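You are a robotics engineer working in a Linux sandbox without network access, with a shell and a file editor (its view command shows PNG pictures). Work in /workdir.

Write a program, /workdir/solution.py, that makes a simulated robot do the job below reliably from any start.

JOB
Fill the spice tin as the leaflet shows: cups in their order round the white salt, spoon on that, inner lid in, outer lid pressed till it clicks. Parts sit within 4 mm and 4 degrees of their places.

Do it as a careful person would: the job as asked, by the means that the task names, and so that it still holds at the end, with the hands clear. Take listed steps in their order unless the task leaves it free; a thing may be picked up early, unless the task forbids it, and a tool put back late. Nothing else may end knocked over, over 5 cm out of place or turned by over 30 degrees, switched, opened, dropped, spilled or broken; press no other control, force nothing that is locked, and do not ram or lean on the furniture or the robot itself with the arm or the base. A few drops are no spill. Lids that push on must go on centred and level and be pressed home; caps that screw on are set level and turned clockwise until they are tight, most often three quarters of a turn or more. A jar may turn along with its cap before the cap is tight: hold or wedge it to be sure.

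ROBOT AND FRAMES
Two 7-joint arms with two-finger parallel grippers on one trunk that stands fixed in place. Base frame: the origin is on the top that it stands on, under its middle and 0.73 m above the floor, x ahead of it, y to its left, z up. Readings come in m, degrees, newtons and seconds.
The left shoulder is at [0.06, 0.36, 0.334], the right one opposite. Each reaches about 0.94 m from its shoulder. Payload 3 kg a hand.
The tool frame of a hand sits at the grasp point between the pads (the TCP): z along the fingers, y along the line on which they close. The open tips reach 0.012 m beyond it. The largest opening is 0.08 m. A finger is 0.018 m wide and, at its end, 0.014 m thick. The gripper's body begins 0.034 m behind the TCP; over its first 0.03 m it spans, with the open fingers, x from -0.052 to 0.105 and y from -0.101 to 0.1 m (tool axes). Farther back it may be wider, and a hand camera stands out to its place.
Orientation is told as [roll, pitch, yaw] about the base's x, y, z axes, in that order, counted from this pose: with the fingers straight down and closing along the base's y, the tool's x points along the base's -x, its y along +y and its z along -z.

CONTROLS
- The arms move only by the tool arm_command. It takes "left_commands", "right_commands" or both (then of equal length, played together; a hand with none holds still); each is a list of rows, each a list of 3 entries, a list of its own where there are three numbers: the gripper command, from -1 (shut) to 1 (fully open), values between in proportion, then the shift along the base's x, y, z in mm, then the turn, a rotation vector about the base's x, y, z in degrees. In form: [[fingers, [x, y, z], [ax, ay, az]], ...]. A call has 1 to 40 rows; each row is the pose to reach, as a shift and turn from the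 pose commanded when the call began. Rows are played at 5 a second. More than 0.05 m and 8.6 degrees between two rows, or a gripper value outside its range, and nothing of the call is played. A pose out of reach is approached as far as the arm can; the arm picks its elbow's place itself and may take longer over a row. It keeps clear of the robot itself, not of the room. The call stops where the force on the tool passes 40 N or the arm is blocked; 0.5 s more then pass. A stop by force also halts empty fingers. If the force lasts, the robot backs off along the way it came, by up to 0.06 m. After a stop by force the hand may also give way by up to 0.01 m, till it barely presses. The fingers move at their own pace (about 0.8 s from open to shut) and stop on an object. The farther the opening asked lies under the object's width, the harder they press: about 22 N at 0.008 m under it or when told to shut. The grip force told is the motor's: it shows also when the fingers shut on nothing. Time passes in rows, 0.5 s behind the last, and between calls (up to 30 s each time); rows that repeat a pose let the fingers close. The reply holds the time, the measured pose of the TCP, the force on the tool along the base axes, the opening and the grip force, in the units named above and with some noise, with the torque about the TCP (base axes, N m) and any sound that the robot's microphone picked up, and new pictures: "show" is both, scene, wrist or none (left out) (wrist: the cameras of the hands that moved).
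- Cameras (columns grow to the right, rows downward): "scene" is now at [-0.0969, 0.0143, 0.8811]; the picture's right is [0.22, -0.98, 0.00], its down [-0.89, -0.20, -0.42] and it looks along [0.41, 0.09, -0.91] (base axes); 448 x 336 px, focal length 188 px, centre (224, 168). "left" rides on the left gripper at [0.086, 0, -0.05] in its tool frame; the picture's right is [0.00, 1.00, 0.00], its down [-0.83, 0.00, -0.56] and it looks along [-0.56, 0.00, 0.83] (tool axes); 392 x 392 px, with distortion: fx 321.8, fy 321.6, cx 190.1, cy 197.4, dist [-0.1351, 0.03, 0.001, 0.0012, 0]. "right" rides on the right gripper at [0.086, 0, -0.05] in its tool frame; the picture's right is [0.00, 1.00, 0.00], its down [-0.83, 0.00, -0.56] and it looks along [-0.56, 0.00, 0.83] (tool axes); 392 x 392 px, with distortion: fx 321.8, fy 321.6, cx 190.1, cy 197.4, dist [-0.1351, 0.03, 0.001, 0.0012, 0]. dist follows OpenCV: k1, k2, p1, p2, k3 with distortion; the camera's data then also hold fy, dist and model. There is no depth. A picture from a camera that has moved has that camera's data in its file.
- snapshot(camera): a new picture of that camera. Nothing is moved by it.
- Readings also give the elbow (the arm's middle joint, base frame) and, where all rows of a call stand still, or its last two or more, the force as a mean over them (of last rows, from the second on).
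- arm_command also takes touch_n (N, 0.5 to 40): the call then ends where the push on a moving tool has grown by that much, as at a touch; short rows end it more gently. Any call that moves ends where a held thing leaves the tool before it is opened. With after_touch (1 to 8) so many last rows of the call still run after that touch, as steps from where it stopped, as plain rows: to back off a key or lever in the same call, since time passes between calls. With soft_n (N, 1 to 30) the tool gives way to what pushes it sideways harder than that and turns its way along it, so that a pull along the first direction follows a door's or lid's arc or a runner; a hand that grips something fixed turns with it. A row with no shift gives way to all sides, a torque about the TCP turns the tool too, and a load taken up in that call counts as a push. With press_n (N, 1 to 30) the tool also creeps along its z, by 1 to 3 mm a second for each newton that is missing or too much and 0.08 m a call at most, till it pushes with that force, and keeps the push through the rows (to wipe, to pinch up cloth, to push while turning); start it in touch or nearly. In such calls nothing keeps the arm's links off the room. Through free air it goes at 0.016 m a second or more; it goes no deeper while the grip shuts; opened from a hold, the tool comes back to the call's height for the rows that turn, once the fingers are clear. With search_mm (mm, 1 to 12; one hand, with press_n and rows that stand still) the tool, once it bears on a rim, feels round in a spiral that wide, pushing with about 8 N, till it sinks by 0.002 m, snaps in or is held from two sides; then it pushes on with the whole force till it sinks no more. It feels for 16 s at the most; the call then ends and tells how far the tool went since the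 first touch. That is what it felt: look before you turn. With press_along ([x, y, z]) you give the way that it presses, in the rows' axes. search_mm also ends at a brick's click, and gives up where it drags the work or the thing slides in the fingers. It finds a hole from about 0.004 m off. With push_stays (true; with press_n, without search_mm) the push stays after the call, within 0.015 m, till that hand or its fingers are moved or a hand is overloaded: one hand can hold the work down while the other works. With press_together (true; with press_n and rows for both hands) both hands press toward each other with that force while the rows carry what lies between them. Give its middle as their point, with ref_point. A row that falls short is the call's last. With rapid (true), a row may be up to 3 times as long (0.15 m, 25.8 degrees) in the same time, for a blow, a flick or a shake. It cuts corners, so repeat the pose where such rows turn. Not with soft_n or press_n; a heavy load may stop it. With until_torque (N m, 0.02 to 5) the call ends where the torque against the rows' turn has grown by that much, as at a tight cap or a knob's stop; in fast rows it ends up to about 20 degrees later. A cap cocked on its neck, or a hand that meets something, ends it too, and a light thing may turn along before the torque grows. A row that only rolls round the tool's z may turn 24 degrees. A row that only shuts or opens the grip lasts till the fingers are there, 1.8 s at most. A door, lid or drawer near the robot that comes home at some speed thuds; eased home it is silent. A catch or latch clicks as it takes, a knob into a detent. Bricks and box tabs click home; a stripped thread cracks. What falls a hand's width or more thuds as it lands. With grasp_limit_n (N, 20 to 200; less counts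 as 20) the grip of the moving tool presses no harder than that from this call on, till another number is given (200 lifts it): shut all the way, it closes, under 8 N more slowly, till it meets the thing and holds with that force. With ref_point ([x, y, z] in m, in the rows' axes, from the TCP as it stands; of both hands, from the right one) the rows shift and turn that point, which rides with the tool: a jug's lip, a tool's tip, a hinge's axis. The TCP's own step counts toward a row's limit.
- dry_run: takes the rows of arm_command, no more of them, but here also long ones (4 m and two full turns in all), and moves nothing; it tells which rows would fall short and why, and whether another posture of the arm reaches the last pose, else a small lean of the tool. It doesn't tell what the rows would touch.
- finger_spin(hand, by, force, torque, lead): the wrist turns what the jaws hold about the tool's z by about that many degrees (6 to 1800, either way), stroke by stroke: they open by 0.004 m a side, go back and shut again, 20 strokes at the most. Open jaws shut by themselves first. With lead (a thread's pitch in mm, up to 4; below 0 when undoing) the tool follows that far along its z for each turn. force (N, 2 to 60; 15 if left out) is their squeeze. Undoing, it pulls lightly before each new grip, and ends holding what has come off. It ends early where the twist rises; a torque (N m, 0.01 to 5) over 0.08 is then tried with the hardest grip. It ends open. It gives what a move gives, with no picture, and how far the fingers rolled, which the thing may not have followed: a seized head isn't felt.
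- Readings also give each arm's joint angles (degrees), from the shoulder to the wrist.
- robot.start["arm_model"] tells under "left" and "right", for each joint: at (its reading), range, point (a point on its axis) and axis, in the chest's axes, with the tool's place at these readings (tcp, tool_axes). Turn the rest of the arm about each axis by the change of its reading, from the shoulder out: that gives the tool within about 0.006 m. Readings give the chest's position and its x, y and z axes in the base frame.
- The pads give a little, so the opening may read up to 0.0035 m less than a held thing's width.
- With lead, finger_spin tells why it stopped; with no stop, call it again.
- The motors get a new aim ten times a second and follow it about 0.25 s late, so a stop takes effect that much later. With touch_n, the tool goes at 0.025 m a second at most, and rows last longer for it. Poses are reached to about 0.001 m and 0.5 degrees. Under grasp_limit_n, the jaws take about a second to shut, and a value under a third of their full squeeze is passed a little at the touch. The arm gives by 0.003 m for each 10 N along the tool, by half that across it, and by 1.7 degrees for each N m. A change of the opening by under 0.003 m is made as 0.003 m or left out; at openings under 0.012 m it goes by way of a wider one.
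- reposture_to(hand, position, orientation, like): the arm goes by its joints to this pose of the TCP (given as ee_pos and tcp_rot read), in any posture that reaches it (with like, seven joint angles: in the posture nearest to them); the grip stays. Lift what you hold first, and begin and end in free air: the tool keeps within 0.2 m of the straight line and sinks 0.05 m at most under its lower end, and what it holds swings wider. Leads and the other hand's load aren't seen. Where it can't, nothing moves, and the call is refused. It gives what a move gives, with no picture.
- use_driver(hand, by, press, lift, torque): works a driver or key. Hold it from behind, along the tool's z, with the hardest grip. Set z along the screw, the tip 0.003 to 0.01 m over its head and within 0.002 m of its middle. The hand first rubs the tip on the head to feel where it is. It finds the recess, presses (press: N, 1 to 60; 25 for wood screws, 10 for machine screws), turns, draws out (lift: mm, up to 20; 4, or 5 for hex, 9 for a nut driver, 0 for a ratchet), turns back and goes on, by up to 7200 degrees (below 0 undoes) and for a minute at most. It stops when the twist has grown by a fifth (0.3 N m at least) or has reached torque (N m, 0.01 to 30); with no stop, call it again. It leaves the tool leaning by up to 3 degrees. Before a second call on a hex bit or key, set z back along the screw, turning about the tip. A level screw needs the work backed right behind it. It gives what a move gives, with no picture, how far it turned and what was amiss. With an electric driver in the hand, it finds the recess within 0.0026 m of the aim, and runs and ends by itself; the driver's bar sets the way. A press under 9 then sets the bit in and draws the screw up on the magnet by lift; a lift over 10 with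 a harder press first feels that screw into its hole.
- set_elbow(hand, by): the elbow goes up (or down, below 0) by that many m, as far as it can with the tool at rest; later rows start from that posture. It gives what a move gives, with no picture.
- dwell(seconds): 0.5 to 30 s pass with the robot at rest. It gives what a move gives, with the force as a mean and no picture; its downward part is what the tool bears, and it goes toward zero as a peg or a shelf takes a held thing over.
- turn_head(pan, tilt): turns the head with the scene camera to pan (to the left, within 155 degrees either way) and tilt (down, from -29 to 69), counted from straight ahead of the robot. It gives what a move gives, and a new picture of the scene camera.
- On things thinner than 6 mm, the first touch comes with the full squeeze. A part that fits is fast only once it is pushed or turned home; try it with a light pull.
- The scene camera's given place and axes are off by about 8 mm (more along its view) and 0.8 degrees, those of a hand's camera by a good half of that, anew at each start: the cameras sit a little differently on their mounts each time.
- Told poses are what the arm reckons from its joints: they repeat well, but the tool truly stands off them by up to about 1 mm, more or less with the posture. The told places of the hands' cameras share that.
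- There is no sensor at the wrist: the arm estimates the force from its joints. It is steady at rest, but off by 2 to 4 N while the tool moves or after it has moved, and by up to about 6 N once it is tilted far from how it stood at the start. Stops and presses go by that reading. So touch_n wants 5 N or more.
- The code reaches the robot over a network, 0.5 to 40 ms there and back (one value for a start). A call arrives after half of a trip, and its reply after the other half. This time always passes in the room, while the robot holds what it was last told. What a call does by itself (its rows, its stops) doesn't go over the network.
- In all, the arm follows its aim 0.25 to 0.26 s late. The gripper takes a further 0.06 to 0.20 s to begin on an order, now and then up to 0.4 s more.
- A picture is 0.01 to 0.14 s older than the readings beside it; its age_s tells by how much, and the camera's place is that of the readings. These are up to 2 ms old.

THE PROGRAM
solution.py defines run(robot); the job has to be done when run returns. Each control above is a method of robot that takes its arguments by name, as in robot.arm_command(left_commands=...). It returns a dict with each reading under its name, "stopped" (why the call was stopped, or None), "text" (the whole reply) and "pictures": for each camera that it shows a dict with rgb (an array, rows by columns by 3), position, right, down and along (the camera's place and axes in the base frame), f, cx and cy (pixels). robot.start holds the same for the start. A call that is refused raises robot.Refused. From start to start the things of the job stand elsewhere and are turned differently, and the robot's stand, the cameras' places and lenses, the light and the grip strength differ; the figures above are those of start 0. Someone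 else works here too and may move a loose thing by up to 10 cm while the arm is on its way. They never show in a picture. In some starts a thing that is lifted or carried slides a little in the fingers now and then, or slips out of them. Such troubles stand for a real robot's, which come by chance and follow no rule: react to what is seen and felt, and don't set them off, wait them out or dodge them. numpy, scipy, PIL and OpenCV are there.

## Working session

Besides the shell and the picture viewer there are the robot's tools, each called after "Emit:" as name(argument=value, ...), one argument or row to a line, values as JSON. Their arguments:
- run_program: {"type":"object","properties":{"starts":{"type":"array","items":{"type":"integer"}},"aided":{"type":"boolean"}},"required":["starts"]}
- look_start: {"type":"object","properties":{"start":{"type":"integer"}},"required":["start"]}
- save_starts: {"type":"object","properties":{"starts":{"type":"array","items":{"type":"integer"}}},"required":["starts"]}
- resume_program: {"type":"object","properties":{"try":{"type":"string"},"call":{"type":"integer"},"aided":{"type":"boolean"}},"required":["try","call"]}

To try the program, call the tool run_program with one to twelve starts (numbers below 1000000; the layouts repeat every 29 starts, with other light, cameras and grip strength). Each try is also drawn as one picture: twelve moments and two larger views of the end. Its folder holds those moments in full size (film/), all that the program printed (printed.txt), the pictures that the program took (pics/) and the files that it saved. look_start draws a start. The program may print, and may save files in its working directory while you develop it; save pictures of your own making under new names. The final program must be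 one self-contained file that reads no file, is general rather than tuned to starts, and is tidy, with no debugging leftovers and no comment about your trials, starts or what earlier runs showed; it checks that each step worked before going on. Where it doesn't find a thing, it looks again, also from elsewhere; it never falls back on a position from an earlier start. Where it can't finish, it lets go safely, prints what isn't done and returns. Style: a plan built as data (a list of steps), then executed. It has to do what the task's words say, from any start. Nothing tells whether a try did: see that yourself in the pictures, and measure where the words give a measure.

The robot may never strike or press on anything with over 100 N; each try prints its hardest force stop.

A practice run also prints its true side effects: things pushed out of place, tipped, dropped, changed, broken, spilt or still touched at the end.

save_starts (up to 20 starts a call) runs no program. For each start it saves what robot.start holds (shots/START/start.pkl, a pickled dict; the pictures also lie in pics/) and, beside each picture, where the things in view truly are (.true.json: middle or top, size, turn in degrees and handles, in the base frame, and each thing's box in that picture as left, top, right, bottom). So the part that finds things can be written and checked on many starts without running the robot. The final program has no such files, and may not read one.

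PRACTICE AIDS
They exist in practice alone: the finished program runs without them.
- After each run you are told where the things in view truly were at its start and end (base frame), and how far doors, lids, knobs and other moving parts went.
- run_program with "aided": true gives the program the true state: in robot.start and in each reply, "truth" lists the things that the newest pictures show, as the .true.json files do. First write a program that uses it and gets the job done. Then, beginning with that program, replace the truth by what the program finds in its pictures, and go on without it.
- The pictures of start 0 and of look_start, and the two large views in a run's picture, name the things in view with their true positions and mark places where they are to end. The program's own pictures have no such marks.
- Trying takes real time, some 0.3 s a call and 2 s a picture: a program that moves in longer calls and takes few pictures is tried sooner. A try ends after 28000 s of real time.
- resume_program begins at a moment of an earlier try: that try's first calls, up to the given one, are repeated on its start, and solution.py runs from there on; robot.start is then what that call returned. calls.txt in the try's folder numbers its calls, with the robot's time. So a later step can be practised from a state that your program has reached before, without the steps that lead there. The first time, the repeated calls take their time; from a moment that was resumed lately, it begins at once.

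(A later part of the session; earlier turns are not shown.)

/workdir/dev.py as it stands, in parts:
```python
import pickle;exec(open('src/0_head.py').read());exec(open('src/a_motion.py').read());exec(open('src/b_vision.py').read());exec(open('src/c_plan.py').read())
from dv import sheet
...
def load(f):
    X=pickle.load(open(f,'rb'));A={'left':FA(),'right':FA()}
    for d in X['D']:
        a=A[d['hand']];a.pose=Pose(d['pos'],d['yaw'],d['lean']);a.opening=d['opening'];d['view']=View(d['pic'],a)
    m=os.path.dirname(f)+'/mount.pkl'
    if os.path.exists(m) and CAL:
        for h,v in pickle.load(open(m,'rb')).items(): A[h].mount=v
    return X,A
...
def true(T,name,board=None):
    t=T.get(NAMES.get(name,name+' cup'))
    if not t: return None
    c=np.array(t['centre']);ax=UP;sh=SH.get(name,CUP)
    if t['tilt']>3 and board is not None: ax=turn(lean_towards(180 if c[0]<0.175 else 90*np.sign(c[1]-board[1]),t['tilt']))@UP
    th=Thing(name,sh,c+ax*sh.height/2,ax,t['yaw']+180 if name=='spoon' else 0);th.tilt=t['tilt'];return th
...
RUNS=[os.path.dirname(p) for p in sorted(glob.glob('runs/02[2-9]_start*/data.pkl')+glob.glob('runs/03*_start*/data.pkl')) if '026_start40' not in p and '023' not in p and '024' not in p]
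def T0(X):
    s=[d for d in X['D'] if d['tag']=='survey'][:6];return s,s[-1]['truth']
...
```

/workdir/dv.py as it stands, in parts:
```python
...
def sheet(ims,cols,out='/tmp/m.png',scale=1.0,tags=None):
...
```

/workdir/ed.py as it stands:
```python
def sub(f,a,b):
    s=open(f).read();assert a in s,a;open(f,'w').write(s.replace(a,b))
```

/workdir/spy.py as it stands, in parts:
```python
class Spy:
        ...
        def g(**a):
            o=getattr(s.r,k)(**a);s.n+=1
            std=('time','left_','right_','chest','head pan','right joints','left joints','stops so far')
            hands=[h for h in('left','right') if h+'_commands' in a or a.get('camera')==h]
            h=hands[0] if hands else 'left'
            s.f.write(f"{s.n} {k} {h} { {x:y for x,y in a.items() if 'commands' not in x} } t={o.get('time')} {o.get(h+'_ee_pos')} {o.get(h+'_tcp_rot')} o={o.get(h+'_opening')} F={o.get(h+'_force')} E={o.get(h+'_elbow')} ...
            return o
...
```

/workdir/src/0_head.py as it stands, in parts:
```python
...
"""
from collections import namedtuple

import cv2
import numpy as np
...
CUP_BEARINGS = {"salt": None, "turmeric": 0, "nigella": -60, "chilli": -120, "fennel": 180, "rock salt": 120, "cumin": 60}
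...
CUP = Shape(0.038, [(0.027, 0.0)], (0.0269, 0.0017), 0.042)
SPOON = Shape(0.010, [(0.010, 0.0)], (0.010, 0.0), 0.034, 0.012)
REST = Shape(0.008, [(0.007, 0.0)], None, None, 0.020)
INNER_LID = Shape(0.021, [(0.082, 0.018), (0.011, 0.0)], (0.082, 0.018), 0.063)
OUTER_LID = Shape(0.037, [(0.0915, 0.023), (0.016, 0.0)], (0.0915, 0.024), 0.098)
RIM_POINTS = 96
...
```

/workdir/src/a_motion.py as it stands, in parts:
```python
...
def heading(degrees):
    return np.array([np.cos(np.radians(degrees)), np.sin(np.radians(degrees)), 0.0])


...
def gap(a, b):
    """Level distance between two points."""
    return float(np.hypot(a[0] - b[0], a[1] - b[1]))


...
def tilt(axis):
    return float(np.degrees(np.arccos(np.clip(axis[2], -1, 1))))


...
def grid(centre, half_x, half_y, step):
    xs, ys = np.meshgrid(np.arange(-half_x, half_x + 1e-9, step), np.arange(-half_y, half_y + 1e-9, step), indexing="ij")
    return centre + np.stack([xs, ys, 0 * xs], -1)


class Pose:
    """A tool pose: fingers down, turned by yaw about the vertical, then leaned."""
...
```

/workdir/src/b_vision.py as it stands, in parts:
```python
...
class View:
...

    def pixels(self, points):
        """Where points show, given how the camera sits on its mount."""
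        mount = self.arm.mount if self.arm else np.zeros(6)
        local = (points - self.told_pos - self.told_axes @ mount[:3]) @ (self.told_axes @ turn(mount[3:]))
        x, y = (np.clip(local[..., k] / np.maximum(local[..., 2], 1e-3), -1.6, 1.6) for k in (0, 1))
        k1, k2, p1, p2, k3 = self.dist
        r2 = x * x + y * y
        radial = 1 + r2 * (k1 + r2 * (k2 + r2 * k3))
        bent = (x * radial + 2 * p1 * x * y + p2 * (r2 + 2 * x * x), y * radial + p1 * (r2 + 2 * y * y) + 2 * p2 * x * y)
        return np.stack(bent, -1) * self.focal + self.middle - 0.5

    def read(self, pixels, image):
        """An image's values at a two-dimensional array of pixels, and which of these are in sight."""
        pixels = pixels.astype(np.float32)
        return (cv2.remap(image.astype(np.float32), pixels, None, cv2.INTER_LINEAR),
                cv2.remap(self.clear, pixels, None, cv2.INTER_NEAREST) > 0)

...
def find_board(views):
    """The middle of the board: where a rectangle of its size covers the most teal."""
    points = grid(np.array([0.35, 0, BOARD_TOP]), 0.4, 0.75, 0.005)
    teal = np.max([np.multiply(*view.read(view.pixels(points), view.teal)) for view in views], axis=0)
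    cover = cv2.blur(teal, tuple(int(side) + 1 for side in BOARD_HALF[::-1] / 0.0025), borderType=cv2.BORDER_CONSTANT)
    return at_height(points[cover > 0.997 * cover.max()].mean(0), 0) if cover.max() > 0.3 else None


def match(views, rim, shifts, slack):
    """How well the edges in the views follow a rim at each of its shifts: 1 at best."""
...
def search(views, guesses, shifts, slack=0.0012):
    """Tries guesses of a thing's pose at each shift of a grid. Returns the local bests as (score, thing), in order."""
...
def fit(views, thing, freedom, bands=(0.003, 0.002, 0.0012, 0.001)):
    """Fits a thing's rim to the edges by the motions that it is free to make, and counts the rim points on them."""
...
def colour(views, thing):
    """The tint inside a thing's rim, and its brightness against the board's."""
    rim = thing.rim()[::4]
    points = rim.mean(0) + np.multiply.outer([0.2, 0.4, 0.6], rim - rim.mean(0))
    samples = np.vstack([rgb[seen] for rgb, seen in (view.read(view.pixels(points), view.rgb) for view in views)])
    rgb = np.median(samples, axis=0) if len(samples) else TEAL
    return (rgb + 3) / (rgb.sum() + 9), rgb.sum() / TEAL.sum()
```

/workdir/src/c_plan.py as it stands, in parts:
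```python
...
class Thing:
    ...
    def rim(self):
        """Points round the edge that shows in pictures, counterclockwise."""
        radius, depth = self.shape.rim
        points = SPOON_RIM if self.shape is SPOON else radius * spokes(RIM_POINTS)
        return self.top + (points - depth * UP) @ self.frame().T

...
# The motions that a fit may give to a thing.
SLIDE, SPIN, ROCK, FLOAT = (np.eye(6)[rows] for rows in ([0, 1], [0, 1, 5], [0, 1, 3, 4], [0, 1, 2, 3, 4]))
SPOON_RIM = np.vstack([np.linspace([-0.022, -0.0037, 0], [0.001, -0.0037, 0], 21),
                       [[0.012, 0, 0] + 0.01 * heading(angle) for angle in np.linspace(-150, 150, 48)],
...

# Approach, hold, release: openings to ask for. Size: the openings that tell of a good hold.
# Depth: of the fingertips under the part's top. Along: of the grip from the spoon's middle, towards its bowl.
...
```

```bash
cd /workdir && cat > v8.py <<'E'
from dev import *
import sys
np.set_printoptions(precision=1)
r='runs/026_start43';X,A=load(r+'/data.pkl');a=A['left'];m0=a.mount.copy()
M=[m0,np.array([-2.4,6.3,-12.2,-.2,.2,-.3])*[1e-3,1e-3,1e-3,1,1,1]]
for d in X['D']:
    names=['tin'] if d['tag'] in('calib','top') else [d['name']] if d['tag'] in('confirm',) and d['name'] not in('spoon','outer lid') else []
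    for n in names:
        t=true(d['truth'],n);o=''
        if t.tilt>2: continue
        for m in M:
            a.mount=m;P=search([d['view']],[t],grid(0,.008,.008,.002),0.0015)
            f,sh=fit([d['view']],P[0][1],SLIDE);g,s2=fit([d['view']],f,FLOAT)
            o+=f" | {(f.top-t.top)[:2]*1000} {sh:.2f} {(g.top-t.top)*1000} {tilt(g.axis):.1f} {s2:.2f}"
        print(d['n'],d['tag'],n,round(d['yaw']),round(np.linalg.norm(d['lean'])),o)
E
python3 v8.py
```

```text
27 calib tin -117 0  | [-1.4  0.7] 0.73 [-1.3  0.7 -1.2] 0.6 0.77 | [-1.6  0.6] 0.67 [-1.4  0.4 -0.8] 0.7 0.74
30 calib tin -82 10  | [-1.4 -0.2] 0.76 [-0.9 -0.9 -1.8] 1.3 0.77 | [-2.  -0.2] 0.76 [-1.3 -1.  -1.4] 1.6 0.77
33 calib tin -47 25  | [-1.2  0. ] 0.80 [-1.2  0.  -0. ] 0.0 0.57 | [-1.  -0.2] 0.88 [-1.  -0.2 -0. ] 0.0 0.68
36 calib tin -47 10  | [-1.8  0.5] 0.72 [-1.3  1.4 -0.5] 1.8 0.78 | [-2.4  0.1] 0.72 [-1.6  1.2 -0.2] 2.3 0.79
39 calib tin -12 20  | [-1.   0.2] 0.79 [-2.6  1.4 -0.6] 3.0 0.90 | [-1.2 -0.1] 0.78 [-2.6  1.3 -0.5] 3.0 0.89
42 calib tin 23 0  | [-1.9  0.6] 0.67 [-1.5 -0.3 -0.3] 1.7 0.71 | [-1.6  0.4] 0.71 [-1.4 -0.3  0.2] 1.3 0.74
47 confirm salt -4 0  | [-2.8 -1. ] 0.99 [-3.1 -1.   0.7] 1.8 1.00 | [-2.4 -0.9] 0.94 [-2.9 -0.9  1.1] 2.0 1.00
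56 confirm tin -47 0  | [-2.6  0.2] 0.55 [-2.6  0.2  0. ] 0.0 0.11 | [-2.2 -0.1] 0.53 [-2.2 -0.1  0. ] 0.0 0.45
83 confirm turmeric -8 0  | [-2.9 -0.1] 0.79 [-1.8 -0.2 -2. ] 0.2 0.78 | [-2.5 -0. ] 0.75 [-1.5 -0.1 -1.7] 0.6 0.76
92 confirm tin 0 0  | [-3.9  1.4] 0.19 [-3.9  1.4  0. ] 0.0 0.20 | [-3.5  0.9] 0.20 [ -5.5 -11.3   1.3] 9.5 0.26
102 confirm nigella -69 31  | [-1.3  0. ] 0.78 [-0.4  0.3  2.7] 7.8 0.83 | [-1.  -0.3] 0.79 [-0.1 -0.   3.1] 8.9 0.82
119 confirm nigella -10 0  | [-2.3  0.7] 0.93 [-2.1  0.7 -0.3] 1.1 0.89 | [-1.8  0.7] 0.92 [-1.8  0.7 -0. ] 1.2 0.90
128 confirm tin -60 0  | [-2.7  1.6] 0.24 [-2.7  1.6  0. ] 0.0 0.24 | [-2.5  0.7] 0.27 [-2.5  0.7  0. ] 0.0 0.26
138 confirm chilli -52 0  | [-2.1  0.4] 0.77 [-2.6  1.   1.2] 2.2 0.83 | [-1.7  0.1] 0.76 [-2.4  0.9  1.7] 2.4 0.84
147 confirm tin -120 0  | [-0.7  1.5] 0.14 [11.8 -2.6  3.7] 9.8 0.23 | [-1.4  1.9] 0.15 [ 5.6 -0.5  0.6] 5.5 0.19
157 confirm fennel -61 0  | [-3.9 -0.7] 0.84 [-4.3  0.1  1.8] 1.5 0.88 | [-3.5 -1.1] 0.86 [-4.1 -0.1  2.2] 1.7 0.88
166 confirm tin 0 0  | [-3.7 -3.2] 0.67 [-3.8 -3.1  0. ] 0.4 0.69 | [-3.1 -2.9] 0.56 [-3.4 -2.7  0.2] 0.6 0.67
177 confirm rock salt -7 0  | [-2.3 -0.1] 0.97 [-2.6 -0.1  0.6] 1.2 0.98 | [-1.8 -0.1] 0.99 [-2.3 -0.   1. ] 1.4 0.98
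186 confirm tin -60 0  | [-2.6  1. ] 0.64 [-2.4  0.4 -0.8] 0.3 0.69 | [-2.1  0.6] 0.62 [-1.8  0.2 -0.7] 0.4 0.70
196 confirm cumin -29 50  | [-1.5 -0.4] 0.92 [-1.3 -0.4 -0.4] 2.4 1.00 | [-1.1 -0.5] 0.93 [-0.9 -0.5 -0.3] 2.5 1.00
213 confirm cumin -54 0  | [-2.  0.] 0.86 [-2.7  0.9  1.8] 1.4 0.90 | [-1.7 -0.3] 0.82 [-2.4  0.7  2.1] 1.8 0.89
222 confirm tin -120 0  | [-0.9  1.8] 0.60 [-1.2  1.  -0.9] 0.4 0.71 | [-0.9  0.9] 0.56 [-1.   0.4 -0.7] 0.6 0.70
231 top tin -48 34  | [-0.9 -0.4] 0.88 [-1.8 -4.  -0.2] 5.7 0.98 | [-0.9 -0.5] 0.93 [-1.4 -4.  -0.1] 5.5 0.97
261 confirm tin -90 0  | [-4.2  2.1] 0.17 [-1.8 -0.8  4.7] 4.6 0.19 | [-3.9  1.8] 0.14 [-1.2 -0.9  3.6] 4.0 0.21
270 top tin -47 34  | [-0.7  0.1] 0.89 [-0.7  0.1 -0.4] 0.0 0.88 | [-0.7 -0.1] 0.84 [-0.3  2.1 -0.2] 3.6 0.89
275 confirm inner lid -54 0  | [-3.   1.4] 0.92 [-2.5  0.5 -3.2] 0.2 0.93 | [-3.   1.2] 0.92 [-2.2  0.3 -2.8] 0.3 0.93
284 confirm tin -47 0  | [ 4.7 -1.3] 0.16 [ 4.6 -0.8  0.6] 5.2 0.25 | [ 5.  -1.3] 0.18 [ 4.9 -1.1  1.2] 3.6 0.19
293 top tin -47 34  | [-0.9 -0.3] 0.95 [-1.2 -3.6 -0.1] 5.3 0.96 | [-0.9 -0.4] 0.93 [-1.2 -4.  -0. ] 5.6 0.96
307 confirm tin -48 0  | [ 9.1 -3.7] 0.14 [ 6.8 -4.9  6.3] 4.5 0.24 | [ 8.3 -4.4] 0.15 [ 6.9 -5.   4.9] 5.1 0.25
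319 top tin -47 34  | [5.  1.1] 0.50 [13.3 -0.4  5.6] 14.4 0.61 | [5.1 0.4] 0.49 [14.   1.7  6.6] 15.7 0.57
```

```bash
cd /workdir && sed -i 's/\[0, 1, 2, 3, 4\]))/[0, 1, 2]))/' src/c_plan.py && cat > v9.py <<'E'
from dev import *
np.set_printoptions(precision=0,linewidth=200)
Rs=np.arange(.086,.0925,.0007);Ds=np.arange(.017,.032,.002);acc=np.zeros((len(Ds),len(Rs)));n=0;ims=[]
for r in ['runs/022_start6','runs/022_start8','runs/027_start19','runs/027_start41','runs/027_start46','runs/025_start32']:
    X,A=load(r+'/data.pkl')
    for d in X['D']:
        if d['name']=='spoon' and d['tag'] in('near','hold') and len(ims)<12 and r[5:8]=='027':
            t=true(d['truth'],'spoon');p=d['view'].pixels(t.top).astype(int);im=np.pad(np.clip(d['view'].rgb*1.3,0,255).astype('u1'),((80,80),(80,80),(0,0)))
            ims.append(cv2.resize(im[p[1]:p[1]+160,p[0]:p[0]+160],None,fx=2,fy=2,interpolation=cv2.INTER_CUBIC))
        if not(d['name']=='outer lid' and d['tag'] in('confirm','near') or d['tag']=='survey' and d['yaw']<-90): continue
        t=true(d['truth'],'outer lid')
        if t.tilt>2: continue
        n+=1
        for i,D in enumerate(Ds):
            for j,R in enumerate(Rs):
                t.shape=t.shape._replace(rim=(R,D));acc[i,j]+=match([d['view']],t.rim()[::3],grid(0,.002,.002,.0005).reshape(-1,3),.0003).max()
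print(Rs*1e4);print(np.c_[Ds*1e3,acc/n*100]);sheet(ims,4)
E
python3 v9.py
```

```text
[860. 867. 874. 881. 888. 895. 902. 909. 916. 923.]
[[17. 48. 43. 39. 37. 36. 36. 33. 30. 29. 28.]
 [19. 54. 54. 53. 52. 51. 49. 46. 41. 36. 33.]
 [21. 49. 58. 65. 68. 65. 61. 58. 54. 48. 42.]
 [23. 43. 48. 60. 70. 74. 73. 70. 66. 59. 53.]
 [25. 42. 44. 49. 59. 71. 77. 79. 74. 69. 61.]
 [27. 41. 43. 45. 50. 59. 68. 78. 81. 79. 70.]
 [29. 43. 43. 43. 45. 50. 58. 65. 73. 77. 76.]
 [31. 49. 46. 45. 44. 45. 49. 55. 60. 65. 69.]]
```

View /tmp/m.png

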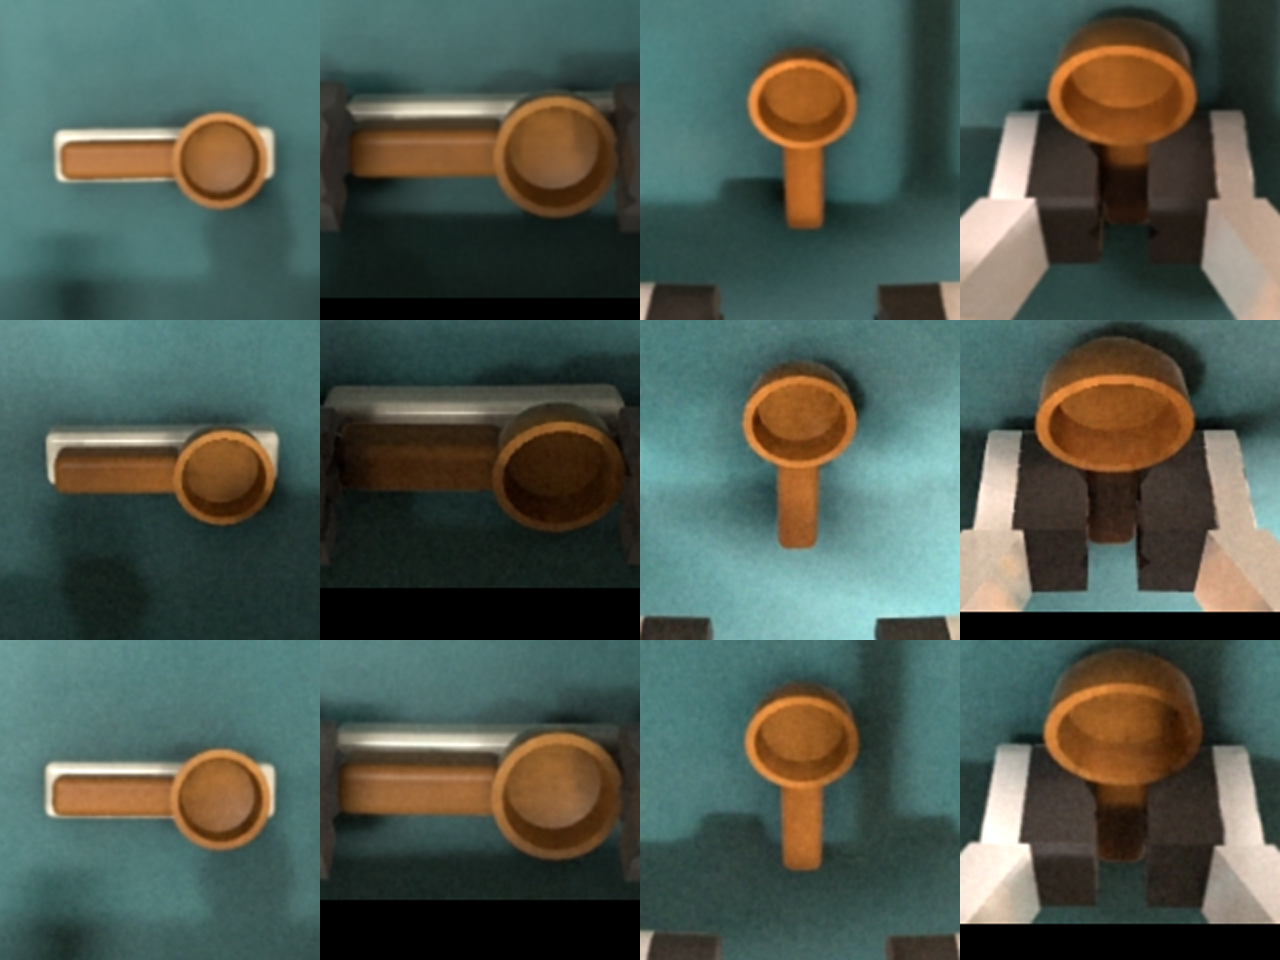

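```bash
cd /workdir && sed -i 's/(0.0915, 0.024), 0.098/(0.0909, 0.027), 0.098/' src/0_head.py && cat > v10.py <<'E'
from dev import *
import dev
np.set_printoptions(precision=2,linewidth=200)
W=[]
for r in ['runs/022_start6','runs/022_start8','runs/027_start19','runs/027_start41','runs/027_start46','runs/025_start32','runs/027_start16','runs/027_start18','runs/027_start40']:
    X,A=load(r+'/data.pkl')
    for d in X['D']:
        if d['name']=='spoon' and d['tag'] in('near','confirm','again'): W.append((d,true(d['truth'],'spoon')))
    del X
def rim(hd,hw,bd,br):
    return np.vstack([np.linspace([-0.022,-hw,-hd],[0.0,-hw,-hd],21),[[0.012,0,-bd]+br*heading(a) for a in np.linspace(-145,145,48)],np.linspace([0.0,hw,-hd],[-0.022,hw,-hd],21),np.linspace([-0.022,.0027,-hd],[-0.022,-.0027,-hd],6)])
for p in [(0,.0037,0,.01),(.002,.0037,0,.01),(.004,.0037,0,.01),(.004,.004,.001,.01),(.003,.004,.001,.01),(.004,.004,.002,.01),(.002,.004,.001,.01),(.006,.004,.001,.01)]:
    dev.SPOON_RIM=rim(*p);E=[]
    for d,t in W:
        f,sh=fit([d['view']],t,SPIN);R=Pose(d['pos'],d['yaw']).rot
        E.append([*((f.top-t.top)@R*1000)[:2],(f.top-t.top)@heading(t.yaw)*1000,f.yaw-t.yaw,sh])
    print(p,np.mean(E,0),np.std(E,0))
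E
python3 v10.py
```

```text
(0, 0.0037, 0, 0.01) [-0.81 -0.34  0.31 -0.21  0.75] [0.77 0.67 0.96 0.93 0.11]
(0.002, 0.0037, 0, 0.01) [-0.82 -0.35  0.34  0.26  0.79] [0.72 0.67 1.   0.56 0.1 ]
(0.004, 0.0037, 0, 0.01) [-0.58 -0.36  0.16  0.35  0.76] [0.64 0.7  0.89 0.87 0.13]
(0.004, 0.004, 0.001, 0.01) [-0.26 -0.29 -0.04  0.25  0.81] [0.64 0.71 0.74 0.62 0.1 ]
(0.003, 0.004, 0.001, 0.01) [-0.36 -0.26  0.05  0.11  0.81] [0.67 0.66 0.71 0.72 0.1 ]
(0.004, 0.004, 0.002, 0.01) [ 0.03 -0.24 -0.25  0.14  0.82] [0.69 0.69 0.7  0.78 0.1 ]
(0.002, 0.004, 0.001, 0.01) [-0.41 -0.26  0.11 -0.04  0.78] [0.69 0.68 0.76 0.93 0.09]
(0.006, 0.004, 0.001, 0.01) [-0.16 -0.32 -0.06  0.54  0.79] [0.57 0.68 0.73 0.58 0.1 ]
```

```bash
cd /workdir && python3 - <<'E'
f='src/c_plan.py';s=open(f).read();a=s.index('SPOON_RIM = ');b=s.index('# Approach, hold')
s=s[:a]+'''SPOON_RIM = np.vstack([np.linspace([-0.022, -0.004, -0.002], [0, -0.004, -0.002], 21),
                       [[0.012, 0, 0] + 0.01 * heading(angle) for angle in np.linspace(-145, 145, 48)],
                       np.linspace([0, 0.004, -0.002], [-0.022, 0.004, -0.002], 21),
                       np.linspace([-0.022, 0.003, -0.002], [-0.022, -0.003, -0.002], 6)])


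'''+s[b:];open(f,'w').write(s)
from ed import sub
sub('src/0_head.py','(0.010, 0.0), 0.034','(0.010, 0.001), 0.034')
sub('src/b_vision.py','''    def pixels(self''','''    def into(self, tin):
        """The same view, of only what shows through the tin's opening."""
        view = copy(self)
        opening = tin.top + 0.98 * (tin.rim() - tin.top)
        view.clear = self.clear & cv2.fillConvexPoly(0 * self.clear, self.pixels(opening).round().astype(np.int32), 1)
        return view

    def pixels(self''')
sub('src/0_head.py','from collections import namedtuple\n','from collections import namedtuple\nfrom copy import copy\n')
sub('src/b_vision.py','''    rim = thing.rim()[::4]
    points = rim.mean(0) + np.multiply.outer([0.2, 0.4, 0.6], rim - rim.mean(0))
''','''    rim = thing.rim()[::4]
    points = thing.top + np.multiply.outer([0.2, 0.4, 0.6], rim - thing.top)
''')
E
cat > v11.py <<'E'
from dev import *
from multiprocessing import Pool
import collections
def one(r):
    X,A=load(r+'/data.pkl');S,T=T0(X);V=[d['view'] for d in S];o=[];b=find_board(V)
    for n in list(CUP_BEARINGS)+['spoon']:
        t=true(T,n,b)
        if t: c=colour(V,t);o.append((n,'survey',*c[0],c[1]))
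    for d in X['D']:
        if d['tag']=='top' and true(d['truth'],'inner lid').top[2]<.05:
            for n in list(CUP_BEARINGS)+['spoon']:
                t=true(d['truth'],n)
                if t and gap(t.top,true(d['truth'],'tin').top)<.07: c=colour([d['view']],t);o.append((n,'top',*c[0],c[1]))
        if d['tag']=='confirm' and d['name'] in CUP_BEARINGS:
            c=colour([d['view']],true(d['truth'],d['name'],b));o.append((d['name'],'hover',*c[0],c[1]))
    return o
O=sum(Pool(2).map(one,RUNS),[]);G=collections.defaultdict(list);pickle.dump(O,open('/tmp/C.pkl','wb'))
for o in O: G[o[:2]].append(o[2:])
np.set_printoptions(precision=0)
for k in sorted(G): g=np.array(G[k])*100;print(f'{k[0]:10s}{k[1]:7s}',len(g),np.median(g,0),g.min(0),g.max(0))
E
OMP_NUM_THREADS=1 python3 v11.py
```

```text
chilli    hover   27 [71. 18. 11. 67.] [68. 17.  8. 42.] [75. 19. 12. 81.]
chilli    survey  28 [69. 19. 12. 71.] [66. 19. 11. 51.] [71. 20. 14. 79.]
chilli    top     45 [67. 20. 13. 76.] [65. 18. 12. 59.] [70. 21. 15. 85.]
cumin     hover   38 [52. 32. 16. 56.] [49. 29. 13. 12.] [57. 34. 18. 84.]
cumin     survey  28 [49. 33. 18. 64.] [48. 33. 15. 43.] [52. 33. 19. 76.]
cumin     top     45 [50. 33. 18. 57.] [48. 32. 15. 36.] [53. 33. 19. 71.]
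fennel    hover   40 [39. 43. 18. 81.] [37. 42. 13. 19.] [ 43.  46.  20. 126.]
fennel    survey  28 [37. 44. 19. 89.] [37. 43. 18. 65.] [ 38.  44.  20. 116.]
fennel    top     45 [37. 43. 20. 98.] [37. 42. 19. 80.] [ 38.  44.  20. 119.]
nigella   hover   37 [36. 33. 31. 21.] [34. 32. 29.  4.] [38. 34. 33. 38.]
nigella   survey  28 [34. 33. 32. 30.] [34. 33. 31. 17.] [36. 34. 33. 38.]
nigella   top     45 [35. 33. 32. 25.] [34. 32. 28.  4.] [38. 34. 33. 32.]
rock salt hover   41 [ 44.  29.  27. 137.] [41. 28. 25. 46.] [ 46.  31.  28. 198.]
rock salt survey  28 [ 42.  30.  28. 155.] [ 41.  30.  28. 111.] [ 43.  31.  29. 187.]
rock salt top     45 [ 42.  30.  28. 157.] [40. 29. 27. 98.] [ 43.  31.  29. 186.]
salt      hover   37 [ 36.  33.  31. 153.] [34. 33. 29. 53.] [ 38.  34.  32. 235.]
salt      survey  28 [ 34.  34.  32. 164.] [ 34.  34.  31. 121.] [ 35.  34.  32. 190.]
salt      top     45 [ 35.  34.  31. 171.] [34. 31. 28. 94.] [ 41.  34.  32. 230.]
spoon     survey  28 [ 45.  33.  22. 100.] [43. 32. 19. 87.] [ 48.  34.  24. 114.]
spoon     top     22 [ 46.  33.  21. 114.] [43. 32. 15. 63.] [ 52.  33.  24. 136.]
turmeric  hover   47 [59. 38.  3. 97.] [57. 35.  2. 29.] [ 61.  40.   5. 143.]
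turmeric  survey  28 [ 57.  39.   3. 101.] [56. 39.  2. 85.] [ 58.  40.   6. 117.]
turmeric  top     45 [58. 39.  4. 81.] [56. 38.  3. 63.] [ 59.  39.   6. 106.]
```

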